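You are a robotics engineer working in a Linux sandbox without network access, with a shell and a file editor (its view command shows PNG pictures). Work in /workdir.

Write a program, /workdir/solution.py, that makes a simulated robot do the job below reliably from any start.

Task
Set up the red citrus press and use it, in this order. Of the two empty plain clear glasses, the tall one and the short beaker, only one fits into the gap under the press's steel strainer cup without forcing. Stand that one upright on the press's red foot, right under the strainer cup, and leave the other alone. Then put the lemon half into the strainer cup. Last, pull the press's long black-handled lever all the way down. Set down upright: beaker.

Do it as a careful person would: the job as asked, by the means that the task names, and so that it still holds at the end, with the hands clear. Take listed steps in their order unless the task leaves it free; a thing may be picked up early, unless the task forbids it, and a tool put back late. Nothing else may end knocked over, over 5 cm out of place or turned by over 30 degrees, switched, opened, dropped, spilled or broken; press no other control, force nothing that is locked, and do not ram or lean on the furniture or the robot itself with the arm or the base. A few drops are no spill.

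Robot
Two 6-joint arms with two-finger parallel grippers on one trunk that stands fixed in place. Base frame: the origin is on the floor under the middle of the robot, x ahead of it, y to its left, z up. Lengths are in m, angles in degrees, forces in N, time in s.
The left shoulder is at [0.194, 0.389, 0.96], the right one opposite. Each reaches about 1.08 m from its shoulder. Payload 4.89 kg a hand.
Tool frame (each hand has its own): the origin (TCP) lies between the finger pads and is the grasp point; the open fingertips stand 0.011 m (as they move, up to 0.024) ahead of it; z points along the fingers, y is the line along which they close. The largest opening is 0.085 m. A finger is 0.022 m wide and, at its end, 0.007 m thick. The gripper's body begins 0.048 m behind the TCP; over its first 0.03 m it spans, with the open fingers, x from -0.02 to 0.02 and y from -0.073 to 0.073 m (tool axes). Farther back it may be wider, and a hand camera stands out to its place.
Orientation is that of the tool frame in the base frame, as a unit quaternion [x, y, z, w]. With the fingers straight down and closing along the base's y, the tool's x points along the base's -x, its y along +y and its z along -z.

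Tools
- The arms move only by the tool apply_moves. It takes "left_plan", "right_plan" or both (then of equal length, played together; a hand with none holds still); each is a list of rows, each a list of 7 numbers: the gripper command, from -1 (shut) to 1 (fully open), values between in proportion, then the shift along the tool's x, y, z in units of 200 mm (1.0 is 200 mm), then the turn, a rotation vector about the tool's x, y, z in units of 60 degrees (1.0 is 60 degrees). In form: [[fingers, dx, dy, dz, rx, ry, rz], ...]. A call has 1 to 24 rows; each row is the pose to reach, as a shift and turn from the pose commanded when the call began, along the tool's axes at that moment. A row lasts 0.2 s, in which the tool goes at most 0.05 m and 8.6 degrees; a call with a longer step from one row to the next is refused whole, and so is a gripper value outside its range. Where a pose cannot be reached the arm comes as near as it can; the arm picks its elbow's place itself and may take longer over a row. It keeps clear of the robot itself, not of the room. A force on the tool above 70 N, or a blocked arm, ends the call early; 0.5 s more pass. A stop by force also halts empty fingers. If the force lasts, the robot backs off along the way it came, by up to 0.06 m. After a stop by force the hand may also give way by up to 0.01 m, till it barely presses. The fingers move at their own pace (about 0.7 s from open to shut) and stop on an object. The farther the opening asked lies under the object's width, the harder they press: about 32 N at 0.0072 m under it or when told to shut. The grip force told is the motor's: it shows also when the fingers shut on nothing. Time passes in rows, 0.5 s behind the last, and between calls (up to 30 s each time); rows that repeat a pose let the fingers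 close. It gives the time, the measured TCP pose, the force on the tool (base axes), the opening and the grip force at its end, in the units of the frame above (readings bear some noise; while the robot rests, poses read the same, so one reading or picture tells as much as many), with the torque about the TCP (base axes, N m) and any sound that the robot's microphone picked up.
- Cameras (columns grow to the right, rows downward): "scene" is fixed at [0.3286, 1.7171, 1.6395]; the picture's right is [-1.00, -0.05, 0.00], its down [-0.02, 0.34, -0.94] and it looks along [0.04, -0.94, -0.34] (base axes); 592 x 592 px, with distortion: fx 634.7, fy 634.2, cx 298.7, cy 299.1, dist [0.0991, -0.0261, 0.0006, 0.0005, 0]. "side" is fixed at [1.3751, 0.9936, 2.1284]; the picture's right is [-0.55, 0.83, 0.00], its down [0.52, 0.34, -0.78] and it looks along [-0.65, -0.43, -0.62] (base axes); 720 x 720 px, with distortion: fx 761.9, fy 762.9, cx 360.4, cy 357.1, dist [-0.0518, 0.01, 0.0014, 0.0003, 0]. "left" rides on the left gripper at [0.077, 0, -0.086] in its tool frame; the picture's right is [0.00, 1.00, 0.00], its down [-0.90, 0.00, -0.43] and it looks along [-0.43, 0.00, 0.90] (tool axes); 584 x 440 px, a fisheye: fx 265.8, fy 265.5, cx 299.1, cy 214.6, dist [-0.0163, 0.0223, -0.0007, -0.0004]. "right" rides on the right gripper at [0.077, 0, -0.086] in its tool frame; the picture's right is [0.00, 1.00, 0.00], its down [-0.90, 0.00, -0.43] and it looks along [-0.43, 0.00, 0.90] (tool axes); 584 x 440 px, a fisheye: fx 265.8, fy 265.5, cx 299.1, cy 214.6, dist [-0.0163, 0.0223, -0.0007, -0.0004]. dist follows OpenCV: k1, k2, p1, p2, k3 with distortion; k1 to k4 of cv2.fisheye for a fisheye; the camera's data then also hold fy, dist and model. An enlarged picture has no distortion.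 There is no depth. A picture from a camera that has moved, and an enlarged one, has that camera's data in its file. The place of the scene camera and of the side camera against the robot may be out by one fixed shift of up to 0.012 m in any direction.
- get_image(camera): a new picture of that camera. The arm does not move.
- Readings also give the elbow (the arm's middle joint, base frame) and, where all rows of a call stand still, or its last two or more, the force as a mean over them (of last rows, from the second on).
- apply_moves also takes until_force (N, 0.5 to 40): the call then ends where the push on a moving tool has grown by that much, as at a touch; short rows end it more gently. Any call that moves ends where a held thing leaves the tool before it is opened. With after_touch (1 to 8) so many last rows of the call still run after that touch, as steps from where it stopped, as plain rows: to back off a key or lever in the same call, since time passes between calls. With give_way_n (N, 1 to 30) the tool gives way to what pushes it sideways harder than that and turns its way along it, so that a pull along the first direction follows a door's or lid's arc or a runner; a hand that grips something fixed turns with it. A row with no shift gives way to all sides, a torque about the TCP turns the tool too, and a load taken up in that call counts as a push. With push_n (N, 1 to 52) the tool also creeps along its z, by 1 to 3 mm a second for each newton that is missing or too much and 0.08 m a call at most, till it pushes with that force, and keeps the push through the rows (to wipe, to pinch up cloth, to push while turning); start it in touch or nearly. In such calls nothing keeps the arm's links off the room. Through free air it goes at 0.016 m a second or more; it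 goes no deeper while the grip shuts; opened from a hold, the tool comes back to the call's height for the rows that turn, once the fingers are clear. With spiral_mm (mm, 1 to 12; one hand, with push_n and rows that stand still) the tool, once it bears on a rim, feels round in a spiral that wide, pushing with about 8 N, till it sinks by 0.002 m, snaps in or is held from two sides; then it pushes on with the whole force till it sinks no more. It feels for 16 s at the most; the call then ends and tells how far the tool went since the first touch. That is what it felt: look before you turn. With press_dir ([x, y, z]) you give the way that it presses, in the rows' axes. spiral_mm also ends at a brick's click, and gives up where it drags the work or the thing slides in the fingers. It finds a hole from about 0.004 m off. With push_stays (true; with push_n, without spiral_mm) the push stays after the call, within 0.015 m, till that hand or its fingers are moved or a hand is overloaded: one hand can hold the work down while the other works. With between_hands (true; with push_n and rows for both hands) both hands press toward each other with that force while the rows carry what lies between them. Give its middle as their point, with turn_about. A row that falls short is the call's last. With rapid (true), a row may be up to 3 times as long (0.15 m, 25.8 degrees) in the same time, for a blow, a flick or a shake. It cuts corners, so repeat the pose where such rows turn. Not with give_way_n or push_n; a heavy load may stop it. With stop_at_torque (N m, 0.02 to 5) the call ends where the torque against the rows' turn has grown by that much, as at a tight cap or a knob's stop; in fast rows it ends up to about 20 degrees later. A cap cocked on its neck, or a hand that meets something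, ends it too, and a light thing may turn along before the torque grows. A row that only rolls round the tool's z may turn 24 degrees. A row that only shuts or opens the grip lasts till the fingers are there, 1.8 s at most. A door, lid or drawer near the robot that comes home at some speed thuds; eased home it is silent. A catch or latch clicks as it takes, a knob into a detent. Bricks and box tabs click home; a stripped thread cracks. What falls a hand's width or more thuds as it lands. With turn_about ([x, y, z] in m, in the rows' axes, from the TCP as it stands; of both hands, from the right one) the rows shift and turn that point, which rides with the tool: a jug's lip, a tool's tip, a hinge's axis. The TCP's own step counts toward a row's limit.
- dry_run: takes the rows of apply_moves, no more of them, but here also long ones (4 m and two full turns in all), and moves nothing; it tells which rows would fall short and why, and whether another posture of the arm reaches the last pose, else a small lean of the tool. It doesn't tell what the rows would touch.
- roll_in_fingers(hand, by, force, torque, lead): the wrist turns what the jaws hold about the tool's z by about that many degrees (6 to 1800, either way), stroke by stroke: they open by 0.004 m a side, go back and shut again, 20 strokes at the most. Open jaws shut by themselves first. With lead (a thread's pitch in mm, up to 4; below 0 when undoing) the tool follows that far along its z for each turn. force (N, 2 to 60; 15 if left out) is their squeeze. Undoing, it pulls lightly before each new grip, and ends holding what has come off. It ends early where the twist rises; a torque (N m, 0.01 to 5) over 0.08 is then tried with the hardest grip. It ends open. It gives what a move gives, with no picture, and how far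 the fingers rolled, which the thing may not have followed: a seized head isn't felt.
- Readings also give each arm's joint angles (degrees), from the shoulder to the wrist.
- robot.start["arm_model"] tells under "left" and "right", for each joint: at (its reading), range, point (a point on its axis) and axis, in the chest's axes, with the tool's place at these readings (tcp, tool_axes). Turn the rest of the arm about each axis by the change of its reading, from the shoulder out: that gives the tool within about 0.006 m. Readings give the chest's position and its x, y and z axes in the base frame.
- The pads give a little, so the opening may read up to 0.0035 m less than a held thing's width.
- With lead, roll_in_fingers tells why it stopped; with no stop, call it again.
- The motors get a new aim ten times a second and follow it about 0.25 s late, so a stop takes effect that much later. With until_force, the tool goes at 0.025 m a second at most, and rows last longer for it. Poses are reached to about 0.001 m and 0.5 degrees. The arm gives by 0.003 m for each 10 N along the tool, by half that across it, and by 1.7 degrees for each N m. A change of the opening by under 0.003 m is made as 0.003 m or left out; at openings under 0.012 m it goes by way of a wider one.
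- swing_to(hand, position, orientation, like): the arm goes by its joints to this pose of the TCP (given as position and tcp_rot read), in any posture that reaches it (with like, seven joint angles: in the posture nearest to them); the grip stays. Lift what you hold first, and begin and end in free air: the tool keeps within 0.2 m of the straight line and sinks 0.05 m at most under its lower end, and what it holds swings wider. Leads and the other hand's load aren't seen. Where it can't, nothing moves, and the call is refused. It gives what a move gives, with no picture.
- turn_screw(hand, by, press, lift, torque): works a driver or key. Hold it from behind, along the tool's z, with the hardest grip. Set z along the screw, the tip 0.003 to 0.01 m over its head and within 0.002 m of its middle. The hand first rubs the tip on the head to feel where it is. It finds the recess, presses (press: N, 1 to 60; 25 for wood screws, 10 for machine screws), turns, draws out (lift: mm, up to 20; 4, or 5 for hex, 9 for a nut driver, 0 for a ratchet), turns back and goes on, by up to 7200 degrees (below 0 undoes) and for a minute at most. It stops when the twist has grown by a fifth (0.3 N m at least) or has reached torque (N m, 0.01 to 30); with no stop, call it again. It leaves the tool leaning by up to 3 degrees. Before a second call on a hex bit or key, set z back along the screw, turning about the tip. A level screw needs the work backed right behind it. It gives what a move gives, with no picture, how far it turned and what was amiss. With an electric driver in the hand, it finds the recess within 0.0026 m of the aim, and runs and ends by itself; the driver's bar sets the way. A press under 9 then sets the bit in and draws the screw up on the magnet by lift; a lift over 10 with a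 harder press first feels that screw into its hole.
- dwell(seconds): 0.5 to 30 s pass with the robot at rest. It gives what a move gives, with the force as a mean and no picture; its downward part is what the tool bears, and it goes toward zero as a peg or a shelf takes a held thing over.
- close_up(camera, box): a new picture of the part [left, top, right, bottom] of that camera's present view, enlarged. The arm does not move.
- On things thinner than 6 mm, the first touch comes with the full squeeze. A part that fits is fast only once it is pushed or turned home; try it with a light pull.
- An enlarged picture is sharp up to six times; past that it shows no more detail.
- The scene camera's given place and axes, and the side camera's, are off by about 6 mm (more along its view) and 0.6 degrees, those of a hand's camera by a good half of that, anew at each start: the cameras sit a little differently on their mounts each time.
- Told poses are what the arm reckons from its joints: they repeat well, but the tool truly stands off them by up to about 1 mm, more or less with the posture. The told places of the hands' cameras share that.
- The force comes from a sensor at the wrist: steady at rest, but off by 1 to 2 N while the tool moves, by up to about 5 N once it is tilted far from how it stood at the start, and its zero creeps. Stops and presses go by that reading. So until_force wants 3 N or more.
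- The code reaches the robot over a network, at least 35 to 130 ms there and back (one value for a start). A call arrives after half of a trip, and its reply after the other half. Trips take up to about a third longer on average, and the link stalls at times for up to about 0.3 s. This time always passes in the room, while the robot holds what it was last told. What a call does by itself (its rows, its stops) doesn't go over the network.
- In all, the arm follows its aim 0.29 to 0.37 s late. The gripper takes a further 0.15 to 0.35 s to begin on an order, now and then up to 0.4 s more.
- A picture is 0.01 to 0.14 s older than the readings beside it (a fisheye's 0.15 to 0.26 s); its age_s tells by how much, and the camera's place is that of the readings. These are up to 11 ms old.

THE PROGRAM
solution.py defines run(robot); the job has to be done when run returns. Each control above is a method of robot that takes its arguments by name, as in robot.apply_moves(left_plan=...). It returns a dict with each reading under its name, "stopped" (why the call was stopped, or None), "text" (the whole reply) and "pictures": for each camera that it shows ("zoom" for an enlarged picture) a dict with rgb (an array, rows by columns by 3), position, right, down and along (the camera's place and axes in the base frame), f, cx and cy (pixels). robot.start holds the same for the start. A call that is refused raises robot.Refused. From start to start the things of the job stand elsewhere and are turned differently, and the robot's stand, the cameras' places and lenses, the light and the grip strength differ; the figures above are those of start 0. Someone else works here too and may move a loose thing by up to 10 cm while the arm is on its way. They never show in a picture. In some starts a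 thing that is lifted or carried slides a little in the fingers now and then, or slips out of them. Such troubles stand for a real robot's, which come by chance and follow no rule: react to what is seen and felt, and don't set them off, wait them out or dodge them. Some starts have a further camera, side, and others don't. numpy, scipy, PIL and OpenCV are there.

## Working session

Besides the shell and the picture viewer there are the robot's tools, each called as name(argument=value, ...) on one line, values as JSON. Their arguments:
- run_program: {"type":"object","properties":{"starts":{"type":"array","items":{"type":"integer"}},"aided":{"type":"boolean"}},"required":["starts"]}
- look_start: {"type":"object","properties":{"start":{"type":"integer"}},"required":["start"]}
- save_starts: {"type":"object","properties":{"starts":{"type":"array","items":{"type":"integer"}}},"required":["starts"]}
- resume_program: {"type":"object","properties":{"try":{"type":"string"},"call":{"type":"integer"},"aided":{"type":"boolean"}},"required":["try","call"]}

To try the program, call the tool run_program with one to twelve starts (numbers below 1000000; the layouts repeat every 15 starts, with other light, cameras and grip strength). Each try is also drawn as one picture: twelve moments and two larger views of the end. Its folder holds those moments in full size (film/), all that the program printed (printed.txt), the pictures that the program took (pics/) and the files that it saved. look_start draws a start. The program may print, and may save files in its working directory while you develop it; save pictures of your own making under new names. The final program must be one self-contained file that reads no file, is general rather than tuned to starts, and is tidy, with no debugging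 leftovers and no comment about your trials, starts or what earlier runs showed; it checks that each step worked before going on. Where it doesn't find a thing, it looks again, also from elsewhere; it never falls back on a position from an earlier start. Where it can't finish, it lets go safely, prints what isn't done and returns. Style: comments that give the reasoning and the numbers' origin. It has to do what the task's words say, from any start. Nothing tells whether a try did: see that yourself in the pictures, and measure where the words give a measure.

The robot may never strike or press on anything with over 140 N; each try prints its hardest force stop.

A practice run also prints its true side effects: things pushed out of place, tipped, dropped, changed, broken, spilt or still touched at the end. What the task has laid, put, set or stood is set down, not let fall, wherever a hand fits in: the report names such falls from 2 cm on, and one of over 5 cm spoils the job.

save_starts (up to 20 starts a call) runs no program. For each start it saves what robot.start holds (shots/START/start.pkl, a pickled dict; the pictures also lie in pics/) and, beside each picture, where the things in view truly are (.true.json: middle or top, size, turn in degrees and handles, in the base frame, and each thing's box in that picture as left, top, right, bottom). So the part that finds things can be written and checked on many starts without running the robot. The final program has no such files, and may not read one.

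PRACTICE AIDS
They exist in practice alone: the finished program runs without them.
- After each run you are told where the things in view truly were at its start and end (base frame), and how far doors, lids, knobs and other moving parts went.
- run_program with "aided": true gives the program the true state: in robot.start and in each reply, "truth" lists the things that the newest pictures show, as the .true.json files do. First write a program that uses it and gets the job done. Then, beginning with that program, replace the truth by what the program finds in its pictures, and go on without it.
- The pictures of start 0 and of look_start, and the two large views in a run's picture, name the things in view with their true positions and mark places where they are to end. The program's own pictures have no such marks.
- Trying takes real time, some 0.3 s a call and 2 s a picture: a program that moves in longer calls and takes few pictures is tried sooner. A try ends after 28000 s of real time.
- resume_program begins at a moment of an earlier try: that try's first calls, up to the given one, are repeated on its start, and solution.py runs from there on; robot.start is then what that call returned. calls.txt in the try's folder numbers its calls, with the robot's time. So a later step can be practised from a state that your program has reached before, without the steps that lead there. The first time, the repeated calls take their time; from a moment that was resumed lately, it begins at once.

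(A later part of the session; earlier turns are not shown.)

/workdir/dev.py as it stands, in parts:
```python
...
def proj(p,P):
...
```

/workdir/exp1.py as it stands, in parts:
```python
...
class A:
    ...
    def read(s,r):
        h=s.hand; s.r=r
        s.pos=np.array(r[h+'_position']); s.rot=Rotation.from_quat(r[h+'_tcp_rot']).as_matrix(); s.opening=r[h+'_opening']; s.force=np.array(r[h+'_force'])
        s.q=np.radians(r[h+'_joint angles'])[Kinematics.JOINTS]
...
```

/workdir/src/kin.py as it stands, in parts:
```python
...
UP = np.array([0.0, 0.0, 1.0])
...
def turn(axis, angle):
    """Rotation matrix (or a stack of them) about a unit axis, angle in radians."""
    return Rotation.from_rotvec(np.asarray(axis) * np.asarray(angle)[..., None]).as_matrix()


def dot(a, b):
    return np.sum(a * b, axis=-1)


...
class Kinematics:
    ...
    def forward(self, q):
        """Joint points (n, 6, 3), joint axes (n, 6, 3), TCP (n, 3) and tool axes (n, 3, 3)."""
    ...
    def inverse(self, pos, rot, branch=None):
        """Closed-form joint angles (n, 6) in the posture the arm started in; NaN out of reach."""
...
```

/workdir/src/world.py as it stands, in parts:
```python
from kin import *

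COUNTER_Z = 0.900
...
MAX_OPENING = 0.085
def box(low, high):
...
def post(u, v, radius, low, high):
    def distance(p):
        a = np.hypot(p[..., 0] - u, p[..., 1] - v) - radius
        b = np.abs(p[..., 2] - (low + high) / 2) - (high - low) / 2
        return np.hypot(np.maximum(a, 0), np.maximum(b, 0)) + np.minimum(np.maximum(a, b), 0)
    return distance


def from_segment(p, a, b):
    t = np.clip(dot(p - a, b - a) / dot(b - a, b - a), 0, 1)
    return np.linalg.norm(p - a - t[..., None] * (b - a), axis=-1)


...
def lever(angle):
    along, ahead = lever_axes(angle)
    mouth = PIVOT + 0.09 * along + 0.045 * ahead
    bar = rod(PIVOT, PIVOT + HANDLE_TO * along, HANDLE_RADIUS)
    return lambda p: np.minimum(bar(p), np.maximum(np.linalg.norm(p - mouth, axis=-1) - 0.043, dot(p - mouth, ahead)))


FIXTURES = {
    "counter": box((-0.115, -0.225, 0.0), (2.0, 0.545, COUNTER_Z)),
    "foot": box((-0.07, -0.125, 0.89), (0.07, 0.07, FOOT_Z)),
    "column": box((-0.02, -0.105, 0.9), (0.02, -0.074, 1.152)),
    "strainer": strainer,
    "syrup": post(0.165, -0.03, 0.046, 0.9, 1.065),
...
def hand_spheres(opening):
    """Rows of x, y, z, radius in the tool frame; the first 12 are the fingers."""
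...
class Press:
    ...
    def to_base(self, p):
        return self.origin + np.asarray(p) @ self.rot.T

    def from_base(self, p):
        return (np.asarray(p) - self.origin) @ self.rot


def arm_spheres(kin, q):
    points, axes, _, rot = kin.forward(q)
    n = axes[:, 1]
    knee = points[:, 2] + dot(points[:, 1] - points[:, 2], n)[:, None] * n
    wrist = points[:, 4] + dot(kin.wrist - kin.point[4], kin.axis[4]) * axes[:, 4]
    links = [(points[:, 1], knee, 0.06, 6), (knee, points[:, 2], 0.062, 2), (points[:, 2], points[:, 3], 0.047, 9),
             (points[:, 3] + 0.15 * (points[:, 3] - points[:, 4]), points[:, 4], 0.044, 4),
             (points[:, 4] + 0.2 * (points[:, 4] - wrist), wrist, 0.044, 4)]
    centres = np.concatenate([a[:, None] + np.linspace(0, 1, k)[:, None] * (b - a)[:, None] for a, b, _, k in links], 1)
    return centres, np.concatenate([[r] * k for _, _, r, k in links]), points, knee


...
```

View /workdir/v/a.jpg

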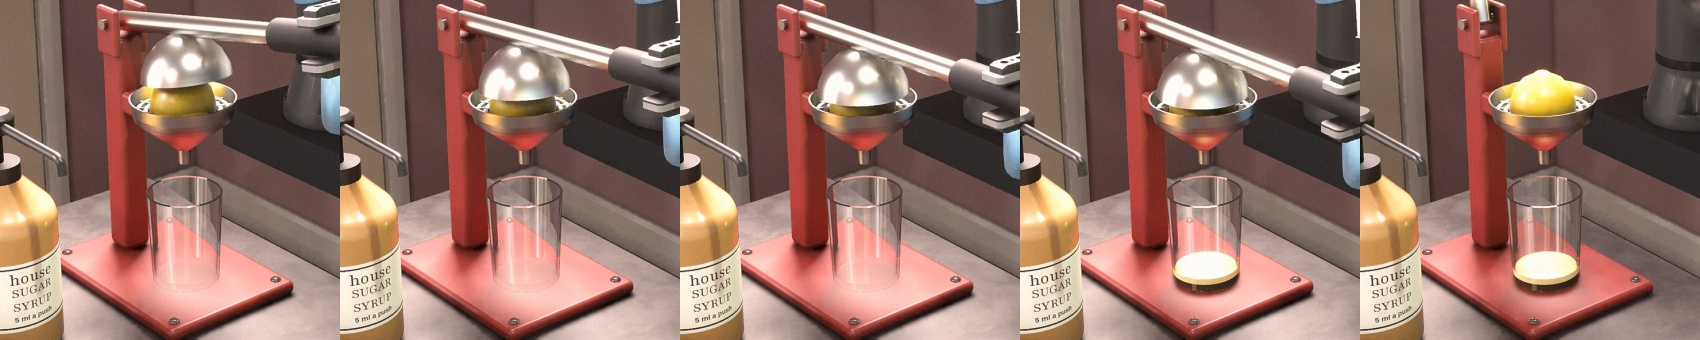

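```bash
cd /workdir
cat > src/00_head.py <<'E'
"""Sets up the citrus press and uses it."""
import cv2
import numpy as np
from scipy.optimize import least_squares
from scipy.spatial.transform import Rotation

E
sed -e '1,3d' src/kin.py > src/10_kin.py
python3 - <<'E'
s=open('/workdir/src/world.py').read()
s=s.replace('from kin import *\n','')
s=s[:s.index('def arm_spheres')]
open('/workdir/src/20_world.py','w').write(s)
E
mkdir -p old; cp src/kin.py src/world.py old/
cat > src/30_arm.py <<'E'
class GiveUp(Exception):
    """The job can't be carried on safely."""


def tool_rot(heading, dip):
    """Tool axes with the fingers closing level and the camera hanging on the lower side."""
    h, d = np.radians(heading), np.radians(dip)
    z = np.array([np.cos(h) * np.cos(d), np.sin(h) * np.cos(d), -np.sin(d)])
    y = np.array([-np.sin(h), np.cos(h), 0.0])
    return np.stack([np.cross(y, z), y, z], 1)


def level(heading):
    return np.array([np.cos(np.radians(heading)), np.sin(np.radians(heading)), 0.0])


def subdivide(poses, step, degrees):
    """Positions and tool axes along straight lines between the poses, the first included."""
    pos, rot = [poses[0][0]], [poses[0][1]]
    for (p0, r0), (p1, r1) in zip(poses, poses[1:]):
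        swing = Rotation.from_matrix(r0.T @ r1).as_rotvec()
        count = int(np.ceil(max(np.linalg.norm(p1 - p0) / step, np.degrees(np.linalg.norm(swing)) / degrees, 1)))
        part = np.arange(1, count + 1)[:, None] / count
        pos.extend(p0 + part * (p1 - p0))
        rot.extend(r0 @ Rotation.from_rotvec(part * swing).as_matrix())
    return np.array(pos), np.array(rot)


class Arm:
    def __init__(self, robot, hand):
        self.robot, self.hand = robot, hand
        self.kin = Kinematics(robot.start, hand)
        self.asked = MAX_OPENING
        self.read(robot.start)
        self.aim = self.home = self.pose

    def read(self, reply):
        self.pos = np.array(reply[self.hand + "_position"], float)
        self.rot = Rotation.from_quat(reply[self.hand + "_tcp_rot"]).as_matrix()
        self.pose = (self.pos, self.rot)
        self.opening = reply[self.hand + "_opening"]
        self.force = np.array(reply[self.hand + "_force"], float)

    def follow(self, poses, opening=None, speed=0.2, **options):
        if opening is not None:
            self.asked = float(np.clip(opening, 0, MAX_OPENING))
        pos, rot = subdivide([self.aim] + list(poses), 0.2 * speed, 7.5)
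        for first in range(1, len(pos), 24):
            p0, r0 = self.aim
            p, r = pos[first:first + 24], rot[first:first + 24]
            rows = np.column_stack([np.full(len(p), 2 * self.asked / MAX_OPENING - 1), (p - p0) @ r0 / 0.2,
                                    Rotation.from_matrix(r0.T @ r).as_rotvec(degrees=True) / 60])
            reply = self.robot.apply_moves(**{self.hand + "_plan": rows.round(5).tolist()}, **options)
            self.read(reply)
            loaded = not reply["stopped"] and np.linalg.norm(self.force) > 8
            self.aim = (p[-1], r[-1]) if loaded else self.pose
            if reply["stopped"]:
                return reply["stopped"]
        return None

    def grip(self, opening):
        return self.follow([self.aim], opening)

    def spheres(self, q):
        points, axes, _, _ = self.kin.forward(q)
        n = axes[:, 1]
        knee = points[:, 2] + dot(points[:, 1] - points[:, 2], n)[:, None] * n
        wrist = points[:, 4] + dot(self.kin.wrist - self.kin.point[4], self.kin.axis[4]) * axes[:, 4]
        links = [(points[:, 1], knee, 0.06, 6), (knee, points[:, 2], 0.062, 2), (points[:, 2], points[:, 3], 0.047, 9),
                 (points[:, 3] + 0.15 * (points[:, 3] - points[:, 4]), points[:, 4], 0.044, 4),
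                 (points[:, 4] + 0.2 * (points[:, 4] - wrist), wrist, 0.044, 4)]
        centres = [a[:, None] + np.linspace(0, 1, k)[:, None] * (b - a)[:, None] for a, b, _, k in links]
        return np.concatenate(centres, 1), np.concatenate([[r] * k for _, _, r, k in links])

    def joints(self, pose):
        return self.kin.inverse(pose[0][None], pose[1][None])[0]

    def as_obstacle(self):
        centres, radii = self.spheres(self.joints(self.pose)[None])
        hand = self.pos + np.array([[0, 0, -0.04], [0, 0, -0.1], [0, 0, -0.18]]) @ self.rot.T
        centres, radii = np.concatenate([centres[0], hand]), np.concatenate([radii, [0.085, 0.1, 0.05]])
        return lambda p: (np.linalg.norm(p[..., None, :] - centres, axis=-1) - radii).min(-1)

    def slack(self, pos, rot, room, opening=MAX_OPENING, held=None):
        q = self.kin.inverse(pos, rot)
        if np.isnan(q).any() or np.abs(np.diff(q, axis=0)).max(initial=0) > 1.0:
            return np.full(len(q), -1.0)
        hand = hand_spheres(opening)
        if held is not None:
            hand = np.concatenate([hand, held])
        hand_centres = pos[:, None] + hand[:, :3] @ rot.transpose(0, 2, 1)
        centres, radii = self.spheres(q)
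        free = np.minimum((room(hand_centres) - hand[:, 3]).min(1), (room(centres) - radii).min(1) - 0.012)
        far = np.concatenate([hand_centres, centres[:, -8:]], 1)
        base = self.kin.point[0]
        own = np.minimum.reduce([from_segment(far, centres[:, :1], centres[:, 5:6]) - 0.06,
                                 from_segment(far, base + 0.02 * UP, base - 0.16 * UP) - 0.07, TRUNK(far)])
        free = np.minimum(free, (own - np.concatenate([hand[:, 3], radii[-8:]])).min(1) - 0.02)
        degrees = np.degrees(np.minimum.reduce([np.minimum(q - self.kin.low, self.kin.high - q).min(1),
                                                np.abs(q[:, 4]) - 0.3, q[:, 2] - 0.2]))
        return np.minimum(free, (degrees - 4) * 0.003)

    def clearance(self, poses, room, opening=MAX_OPENING, held=None):
        return self.slack(*subdivide(poses, 0.02, 6), room, opening, held).min()

    def route(self, goal, room, wanted=0.025):
        q0, q1 = self.joints(self.aim), self.joints(goal)
        if np.isnan(q0).any() or np.isnan(q1).any():
            return None
        ends = self.slack(np.array([self.aim[0], goal[0]]), np.array([self.aim[1], goal[1]]), room)

        def leg(a, b):
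            count = int(np.degrees(np.abs(b - a).max()) / 2.5) + 2
            _, _, pos, rot = self.kin.forward(a + np.linspace(0, 1, count)[:, None] * (b - a))
            needed = np.full(count, wanted)
            for end, free in zip((self.aim[0], goal[0]), ends):
                needed = np.minimum(needed, free - 0.002 + 0.15 * np.linalg.norm(pos - end, axis=1))
            return list(zip(pos, rot))[1:] if (self.slack(pos, rot, room) >= needed).all() else None

        path = leg(q0, q1)
        if path:
            return path
        rng = np.random.default_rng(0)
        spread = np.repeat([0.15, 0.3, 0.5, 0.8], 150)[:, None]
        vias = q0 + rng.uniform(0.1, 0.9, spread.shape) * (q1 - q0) + spread * rng.normal(size=(len(spread), 6))
        vias = vias[((vias > self.kin.low) & (vias < self.kin.high)).all(1) & (vias[:, 4] * q0[4] > 0)]
        _, _, pos, rot = self.kin.forward(vias)
        order = np.argsort(np.linalg.norm(vias - q0, axis=1) + np.linalg.norm(vias - q1, axis=1))
        for k in order:
            if np.abs(self.kin.inverse(pos[k:k + 1], rot[k:k + 1]) - vias[k]).max() < 0.02 \
                    and self.slack(pos[k:k + 1], rot[k:k + 1], room)[0] > wanted:
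                first = leg(q0, vias[k])
                second = first and leg(vias[k], q1)
                if second:
                    return first + second
        return None

    def travel(self, goal, room, opening=MAX_OPENING):
        path = self.route(goal, room) or self.route(goal, room, 0.012)
        if not path:
            return False
        # Thin the finely checked path out to rows of up to 0.04 m and 7 degrees.
        rows, last = [], self.aim
        for pose, following in zip(path, path[1:]):
            if np.linalg.norm(following[0] - last[0]) > 0.04 or \
                    Rotation.from_matrix(last[1].T @ following[1]).magnitude() > np.radians(7.4):
                rows.append(pose)
                last = pose
        stopped = self.follow(rows + [goal], opening, speed=0.22)
        if stopped:
            raise GiveUp(f"the {self.hand} arm was stopped on its way: {stopped}")
        return True


E
cat >> src/20_world.py <<'E'
TRUNK = box((-0.1, -0.56, 0.7), (0.19, 0.56, 0.8))


E
cat > build.sh <<'E'
#!/bin/bash
cd /workdir; cat src/[0-9]*.py > lib.py
E
chmod +x build.sh; ./build.sh; python3 -c "import lib"
cat > exp2.py <<'E'
import sys, json; sys.path.insert(0,'/workdir')
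from lib import *
np.set_printoptions(precision=4,suppress=True,linewidth=150)
CAM=np.array([0.077,0,-0.086]); CT=25.5
class Spy:
    def __init__(s,robot):
        s.r=robot; s.start=robot.start; s.Refused=robot.Refused; s.n=0; s.log=[]; s.th={t['name']:t for t in robot.start['truth']}; s.tag=''; s.last={}
    def __getattr__(s,name):
        def f(**kw):
            r=getattr(s.r,name)(**kw); s.n+=1
            for t in r.get('truth',[]): s.th[t['name']]=t
            rec=dict(n=s.n,call=name,tag=s.tag,cam=kw.get('camera'),truth={k:dict(v) for k,v in s.th.items()},read={k:v for k,v in r.items() if k.startswith(('left_','right_','clock'))},stopped=r['stopped'])
            s.log.append(rec); json.dump(s.log,open('log.json','w'))
            if name=='apply_moves':
                h='left' if 'left_plan' in kw else 'right'
                heard=[l for l in r['text'].split('\n') if 'heard' in l]
                print(s.n,r['clock'],s.tag,r[h+'_position'],'F',r[h+'_force'],'o',r[h+'_opening'],(r['stopped'] or '')[:110],heard or '',[(n[:5],s.th[n]['centre'],s.th[n]['tilt']) for n in('juice beaker','lemon half') if n in s.th])
            return r
        return f
def view(target,heading,elev,dist,roll=0):
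    a=tool_rot(heading,elev)[:,2]
    R=turn(a,np.radians(roll))@tool_rot(heading,elev+CT)
    return (target-dist*a-R@CAM,R)
def run(robot0):
    robot=Spy(robot0); th=robot.th
    L,Rt=Arm(robot,'left'),Arm(robot,'right')
    t=th["press's strainer"]; yaw=t['yaw']; pr=Press(t['top'][0],t['top'][1],np.radians(yaw))
    def room(*extra):
        fs=list(FIXTURES.values())+[lever(100)]+list(extra); o=Rt.as_obstacle()
        return lambda p: np.minimum(np.minimum.reduce([f(pr.from_base(p)) for f in fs]),o(p))
    def shot(cam): return robot.get_image(camera=cam)['pictures'][cam]
    def zoom(cam,pic,P,half):
        import dev
        c=dev.proj(pic,P); h=half*pic['f']/np.linalg.norm(P-pic['position']); H,W=pic['rgb'].shape[:2]
        h=min(h,H/2-1); c=np.clip(c,[h,h],[W-h,H-h])
        robot.close_up(camera=cam,box=[int(c[0]-h),int(c[1]-h),int(c[0]+h),int(c[1]+h)])
    robot.tag='fixed'
    zoom('scene',robot.start['pictures']['scene'],pr.to_base([0.08,0.2,0.95]),0.33)
    high=box((-0.1,0.07,0.9),(0.6,0.6,1.08))
    def look(tag,cands,*extra):
        rm=room(*extra); robot.tag=tag
        for c in cands:
            g=view(*c)
            if L.clearance([g],rm)>0.02 and L.travel(g,rm):
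                print('   look',tag,c[1:]); return shot('left')
        print('   NO LOOK',tag)
    T=pr.to_base([0.08,0.2,0.9])
    p=look('survey',[(T,yaw+h,e,0.52) for e in (65,75) for h in (0,-20,20,-40)],high)
    zoom('left',p,T,0.3)
    T=pr.to_base([0,0,1.0])
    p=look('pressA',[(T,yaw+h,e,d,r) for h in (-10,-30,-50) for e,d in ((50,0.33),(60,0.4)) for r in (0,40)],high)
    p=look('pressB',[(T,yaw+h,e,d,r) for h in (-100,-85,-70) for e,d in ((45,0.32),(50,0.38)) for r in (-30,0)],high)
    B=lambda: np.array(th['juice beaker']['centre'])-[0,0,0.043]
    def M(): return np.array(th['lemon half']['centre'])-[0,0,0.018]
    for attempt in range(3):
        shot('side'); b=B(); rm=room(box((-0.15,max(0.23,pr.from_base(b)[1]+0.075),0.9),(0.4,0.6,0.922)))
        def G(h,b): return (b+0.048*UP-0.004*level(h),tool_rot(h,32))
        def P(h): return (pr.to_base([0,0,0.968])-0.004*level(h),tool_rot(h,32))
        h2=max(yaw+np.arange(-110,-20,10),key=lambda h:min(L.clearance([P(h),(P(h)[0]-0.14*level(h),P(h)[1])],room()),0.009)-1e-5*abs(h-yaw+55))
        sc={h:min(L.clearance([G(h,b),(G(h,b)[0]+0.08*UP-0.02*level(h),G(h,b)[1])],rm),0.014)-1e-5*abs(h-h2) for h in yaw+np.arange(-120,70,10)}
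        h1=max(sc,key=sc.get); print('   headings',h1-yaw,h2-yaw,sc[h1])
        p=look('beakerlook',[(b+0.07*UP,h1,e,d) for e,d in((50,0.22),(60,0.25),(70,0.3))],post(*pr.from_base(b)[:2],0.04,0.9,0.99))
        zoom('left',p,b+0.06*UP,0.12); shot('side')
        if np.linalg.norm(B()-b)>0.005: print('   MOVED beaker at look',B()-b); continue
        g=G(h1,b); robot.tag='beakerpre'
        L.follow([(g[0]+0.075*UP-0.015*level(h1),tool_rot(h1,45))]); p=shot('left'); shot('side')
        if np.linalg.norm(B()-b)>0.005: print('   MOVED beaker at pre',B()-b); continue
        robot.tag='beakerin'; L.follow([(g[0]+0.03*UP-0.01*level(h1),g[1]),g],speed=0.1); shot('left')
        if np.linalg.norm(B()-b)>0.005: print('   MOVED beaker at in',B()-b); L.follow([(g[0]+0.12*UP,g[1])]); continue
        L.grip(0); robot.tag='beakerlift'
        st=L.follow([(g[0]+0.02*UP,g[1])],speed=0.05); shot('left')
        e=P(h2); robot.tag='beakerentry'
        st=st or L.follow([(e[0]-0.14*level(h2),e[1])],speed=0.1); shot('left'); shot('side')
        robot.tag='beakerunder'
        st=st or L.follow([e],speed=0.07)
        if st:
            print('   LOST beaker',st); robot.dwell(seconds=1); shot('side'); L.grip(0.085); L.follow([(L.pos-0.1*level(h2)+0.02*UP,L.rot)],speed=0.1); L.follow([(L.pos+0.1*UP,L.rot)]); continue
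        shot('left'); robot.tag='beakerdown'
        L.follow([(e[0]-0.015*UP,e[1])],speed=0.01,until_force=3); L.grip(0.085); robot.tag='beakerout'
        L.follow([(e[0]-0.1*level(h2),e[1]),(e[0]-0.13*level(h2)+0.1*UP,e[1])],speed=0.12); shot('left')
        break
    p=look('beakercheck',[(pr.to_base([0,0,0.97]),yaw+h,e,0.24) for h in(h2-yaw,-75,-90) for e in (30,35)])
    zoom('left',p,pr.to_base([0,0,0.97]),0.11)
    for attempt in range(3):
        shot('side'); m=M(); 
        def G(h,m,z=0.023): return (m+z*UP,tool_rot(h,70))
        h2=yaw-75 if yaw==0 else yaw-90
        h1=max(yaw+np.arange(-120,70,15),key=lambda h:min(L.clearance([G(h,m,0.05),G(h,m,0.15)],room()),0.03)-1e-5*abs(h-yaw+15))
        p=look('lemonlook',[(m+0.015*UP,h1,e,d) for e,d in((60,0.25),(70,0.3))],high); shot('side')
        if np.linalg.norm(M()-m)>0.005: print('   MOVED lemon at look',M()-m); continue
        robot.tag='lemonpre'; L.follow([G(h1,m,0.075)],0.08); shot('left')
        if np.linalg.norm(M()-m)>0.005: print('   MOVED lemon at pre',M()-m); continue
        robot.tag='lemonin'; L.follow([G(h1,m,0.022)],speed=0.08); shot('left')
        if np.linalg.norm(M()-m)>0.005: print('   MOVED lemon at in',M()-m); L.follow([G(h1,m,0.12)]); continue
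        L.grip(0); robot.tag='lemonlift'
        st=L.follow([G(h1,m,0.05)],speed=0.06); shot('left'); robot.tag='lemoncarry'
        st=st or L.follow([G(h2,pr.to_base([0,0.16,0.95]))],speed=0.12); robot.tag='lemonrise'
        st=st or L.follow([G(h2,pr.to_base([0,0.12,1.105]))],speed=0.12); shot('left'); robot.tag='lemonover'
        st=st or L.follow([G(h2,pr.to_base([0,0,1.1]))],speed=0.1)
        if st:
            print('   LOST lemon',st); robot.dwell(seconds=1); shot('left'); shot('side'); L.follow([(L.pos+0.1*UP,L.rot)],0.085); continue
        shot('left'); robot.tag='lemondown'
        L.follow([G(h2,pr.to_base([0,0,1.06]))],speed=0.015,until_force=3); L.grip(L.opening+0.006); robot.tag='lemonup'
        L.follow([G(h2,pr.to_base([0,0.0,1.115])),G(h2,pr.to_base([0,0.03,1.16]))],speed=0.06); shot('left')
        break
E
cp exp2.py solution.py
```

```text
(no output)
```

run_program(starts=[0,1], aided=true)

```text
start 0: the program ran to its end; ended at 54 s after 53 calls; force stops 0; side effects: none; picture: runs/007_start0/film.png
truly, at the start (base frame, m): juice beaker middle [0.513, 0.641, 0.943], turned 67.0 degrees; foot of the press top [0.488, 0.502, 0.912], turned 45.0 degrees; lemon half middle [0.305, 0.84, 0.94], turned 22.0 degrees; press's strainer top [0.488, 0.502, 1.075], turned 45.0 degrees; press lever middle [0.566, 0.424, 1.298], turned to 100.0 degrees (shut 100.0, open 0.0)
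truly, at the end (base frame, m): juice beaker middle [0.489, 0.503, 0.955], turned 57.0 degrees; foot of the press top [0.488, 0.502, 0.912], turned 45.0 degrees; lemon half middle [0.489, 0.502, 1.093], turned -53.0 degrees; press's strainer top [0.488, 0.502, 1.075], turned 45.0 degrees; press lever middle [0.566, 0.424, 1.298], turned to 100.0 degrees (shut 100.0, open 0.0); syrup pump middle [0.612, 0.611, 1.094], slid to -0.0 (shut 0.0, open 0.013); sugar syrup bottle middle [0.626, 0.598, 0.981], turned -135.0 degrees; lid middle [0.693, 0.707, 1.066], turned -145.0 degrees; lemon juice bottle middle [0.693, 0.707, 0.986], turned -145.0 degrees; lid middle [0.813, 0.622, 1.136], turned -140.0 degrees; gin bottle middle [0.813, 0.622, 1.021], turned -140.0 degrees
truly, parts that move: press lever turns from 100 (shut) to 0 (open) degrees: 100 at the start, 100 to 100 on the way, 100 at the end; syrup pump slides from 0 (shut) to 13 (open) mm: -0 at the start, -0 to -0 on the way, -0 at the end
.9603] F [-0.7, -1.7, -0.2] o 0.0644 stopped in row 7 (left hand): the force on the tool changed by as much as was asked; the commanded pose now li  [('juice', [0.489, 0.503, 0.955], 0), ('lemon', [0.305, 0.84, 0.94], 0)]
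28 26.1 beakerdown [0.4845, 0.5041, 0.9603] F [-0.8, -1.8, -0.7] o 0.0851   [('juice', [0.489, 0.503, 0.955], 0), ('lemon', [0.305, 0.84, 0.94], 0)]
29 28.8 beakerout [0.3666, 0.5579, 1.068] F [0.5, -2.2, -1.4] o 0.0851   [('juice', [0.489, 0.503, 0.955], 0), ('lemon', [0.305, 0.84, 0.94], 0)]
31 30.4 beakercheck [0.4015, 0.5429, 1.0636] F [-0.7, -0.6, -1.0] o 0.0851   [('juice', [0.489, 0.503, 0.955], 0), ('lemon', [0.305, 0.84, 0.94], 0)]
   look beakercheck (np.float64(-25.0), 30, 0.24)
35 33.4 lemonlook [0.2745, 0.8226, 1.1273] F [-0.2, -0.2, 0.2] o 0.0851   [('juice', [0.489, 0.503, 0.955], 0), ('lemon', [0.305, 0.84, 0.94], 0)]
   look lemonlook (np.float64(30.0), 70, 0.3)
38 35.1 lemonpre [0.306, 0.84, 0.9962] F [-0.5, -0.6, 0.0] o 0.0805   [('juice', [0.489, 0.503, 0.955], 0), ('lemon', [0.305, 0.84, 0.94], 0)]
40 36.7 lemonin [0.3047, 0.8405, 0.9439] F [-0.4, -0.5, -0.1] o 0.0805   [('juice', [0.489, 0.503, 0.955], 0), ('lemon', [0.305, 0.84, 0.94], 0)]
42 39.0 lemonin [0.3048, 0.84, 0.9447] F [-0.5, -0.6, -0.4] o 0.0528   [('juice', [0.489, 0.503, 0.955], 0), ('lemon', [0.305, 0.841, 0.941], 1)]
43 40.3 lemonlift [0.3048, 0.8403, 0.9717] F [-0.1, -0.3, -1.0] o 0.0528   [('juice', [0.489, 0.503, 0.955], 0), ('lemon', [0.306, 0.841, 0.968], 1)]
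45 43.3 lemoncarry [0.374, 0.6152, 0.9726] F [-0.3, 0.2, -0.9] o 0.0528   [('juice', [0.489, 0.503, 0.955], 0), ('lemon', [0.375, 0.615, 0.969], 1)]
46 45.4 lemonrise [0.404, 0.5858, 1.1274] F [-0.2, -0.5, -0.9] o 0.0528   [('juice', [0.489, 0.503, 0.955], 0), ('lemon', [0.404, 0.585, 1.123], 1)]
48 47.4 lemonover [0.4885, 0.5024, 1.1232] F [-0.4, -0.3, -0.5] o 0.0528   [('juice', [0.489, 0.503, 0.955], 0), ('lemon', [0.489, 0.502, 1.119], 1)]
50 50.0 lemondown [0.4886, 0.5025, 1.1013] F [-0.7, -0.7, -0.5] o 0.0515 stopped in row 10 (left hand): the force on the tool changed by as much as was asked; the commanded pose now l  [('juice', [0.489, 0.503, 0.955], 0), ('lemon', [0.489, 0.502, 1.093], 0)]
51 51.7 lemondown [0.4887, 0.5026, 1.1014] F [-0.2, -0.4, -0.5] o 0.0578   [('juice', [0.489, 0.503, 0.955], 0), ('lemon', [0.489, 0.502, 1.093], 0)]
52 54.2 lemonup [0.4658, 0.5225, 1.1835] F [-0.3, -0.8, 0.1] o 0.0578   [('juice', [0.489, 0.503, 0.955], 0), ('lemon', [0.489, 0.502, 1.093], 0)]

start 1: the program ran to its end; ended at 55 s after 51 calls; force stops 0; side effects: none; picture: runs/007_start1/film.png
truly, at the start (base frame, m): juice beaker middle [0.662, 0.078, 0.943], turned 159.0 degrees; foot of the press top [0.7, -0.09, 0.912], turned 0.0 degrees; lemon half middle [0.893, 0.403, 0.94], turned 91.0 degrees; press's strainer top [0.7, -0.09, 1.075], turned 0.0 degrees; press lever middle [0.7, -0.201, 1.298], turned to 100.0 degrees (shut 100.0, open 0.0); syrup pump middle [0.865, -0.101, 1.094], slid to -0.0 (shut 0.0, open 0.013)
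truly, at the end (base frame, m): juice beaker middle [0.699, -0.091, 0.955], turned 119.0 degrees; foot of the press top [0.7, -0.09, 0.912], turned 0.0 degrees; lemon half middle [0.7, -0.091, 1.093], turned 30.0 degrees; press's strainer top [0.7, -0.09, 1.075], turned 0.0 degrees; press lever middle [0.7, -0.201, 1.298], turned to 100.0 degrees (shut 100.0, open 0.0); syrup pump middle [0.865, -0.101, 1.094], slid to -0.0 (shut 0.0, open 0.013); sugar syrup bottle middle [0.865, -0.12, 0.981], turned 180.0 degrees; lid middle [0.99, -0.09, 1.066], turned 170.0 degrees; lemon juice bottle middle [0.99, -0.09, 0.986], turned 170.0 degrees; lid middle [1.015, -0.235, 1.136], turned 175.0 degrees; gin bottle middle [1.015, -0.235, 1.021], turned 175.0 degrees
truly, parts that move: press lever turns from 100 (shut) to 0 (open) degrees: 100 at the start, 100 to 100 on the way, 100 at the end; syrup pump slides from 0 (shut) to 13 (open) mm: -0 at the start, -0 to -0 on the way, -0 at the end; top bar drawer unit drawer slides from 0 (shut) to 475 (open) mm: 0 at the start, 0 to 0 on the way, 0 at the end; second bar drawer unit drawer slides from 0 (shut) to 475 (open) mm: 0 at the start, 0 to 0 on the way, 0 at the end
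beakerunder [0.6975, -0.0868, 0.9668] F [0.1, 2.4, -1.2] o 0.0636   [('juice', [0.699, -0.091, 0.962], 0), ('lemon', [0.893, 0.403, 0.94], 0)]
27 25.9 beakerdown [0.6974, -0.0866, 0.9596] F [0.4, 2.5, 0.3] o 0.0636 stopped in row 6 (left hand): the force on the tool changed by as much as was asked; the commanded pose now li  [('juice', [0.699, -0.091, 0.955], 0), ('lemon', [0.893, 0.403, 0.94], 0)]
28 27.2 beakerdown [0.6974, -0.0866, 0.9596] F [0.1, 1.9, -0.1] o 0.0852   [('juice', [0.699, -0.091, 0.955], 0), ('lemon', [0.893, 0.403, 0.94], 0)]
29 29.9 beakerout [0.6338, 0.0257, 1.0682] F [-0.5, 1.8, -0.8] o 0.0852   [('juice', [0.699, -0.091, 0.955], 0), ('lemon', [0.893, 0.403, 0.94], 0)]
31 31.5 beakercheck [0.6525, -0.0066, 1.0627] F [0.0, 0.9, -0.4] o 0.0852   [('juice', [0.699, -0.091, 0.955], 0), ('lemon', [0.893, 0.403, 0.94], 0)]
   look beakercheck (np.float64(-60.0), 30, 0.24)
   NO LOOK lemonlook
36 34.9 lemonpre [0.892, 0.4037, 0.9984] F [0.0, 0.1, -0.5] o 0.0804   [('juice', [0.699, -0.091, 0.955], 0), ('lemon', [0.893, 0.403, 0.94], 0)]
38 36.4 lemonin [0.8934, 0.4024, 0.9433] F [0.0, -0.2, -0.5] o 0.0804   [('juice', [0.699, -0.091, 0.955], 0), ('lemon', [0.893, 0.403, 0.94], 0)]
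40 38.7 lemonin [0.893, 0.4023, 0.9461] F [-1.6, -0.9, 4.8] o 0.0511   [('juice', [0.699, -0.091, 0.955], 0), ('lemon', [0.893, 0.402, 0.94], 0)]
41 40.0 lemonlift [0.8933, 0.4027, 0.9688] F [0.1, 0.0, -1.1] o 0.0511   [('juice', [0.699, -0.091, 0.955], 0), ('lemon', [0.893, 0.403, 0.963], 0)]
43 44.1 lemoncarry [0.7007, 0.0698, 0.9707] F [0.1, 1.0, -0.7] o 0.0511   [('juice', [0.699, -0.091, 0.955], 0), ('lemon', [0.701, 0.07, 0.965], 0)]
44 46.2 lemonrise [0.7001, 0.0303, 1.1285] F [0.5, 0.7, -1.1] o 0.0511   [('juice', [0.699, -0.091, 0.955], 0), ('lemon', [0.7, 0.03, 1.123], 0)]
46 48.4 lemonover [0.6996, -0.0905, 1.1229] F [0.3, 1.1, -0.5] o 0.0511   [('juice', [0.699, -0.091, 0.955], 0), ('lemon', [0.7, -0.091, 1.117], 0)]
48 51.1 lemondown [0.7, -0.0905, 1.0994] F [0.2, 0.6, 0.9] o 0.0511 stopped in row 11 (left hand): the force on the tool changed by as much as was asked; the commanded pose now l  [('juice', [0.699, -0.091, 0.955], 0), ('lemon', [0.7, -0.091, 1.094], 0)]
49 52.4 lemondown [0.7, -0.0905, 1.0994] F [-0.1, 0.6, 0.3] o 0.0576   [('juice', [0.699, -0.091, 0.955], 0), ('lemon', [0.7, -0.091, 1.093], 0)]
50 54.9 lemonup [0.7, -0.0598, 1.1824] F [0.2, 0.6, -0.8] o 0.0576   [('juice', [0.699, -0.091, 0.955], 0), ('lemon', [0.7, -0.091, 1.093], 0)]
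```

```bash
cd /workdir; python3 - <<'E'
s=open('exp2.py').read()
s=s.replace("def run(robot0):\n","def run(robot0):\n    sys.stdout=open('log.txt','w',buffering=1)\n")
s=s.replace("for e,d in((60,0.25),(70,0.3))],high)","for e,d in((60,0.25),(70,0.3))],post(*pr.from_base(m)[:2],0.04,0.9,0.97))")
s=s.replace("G(h1,m,0.022)","G(h1,m,0.024)")
open('exp2.py','w').write(s)
E
cp exp2.py solution.py
```

```text
(no output)
```

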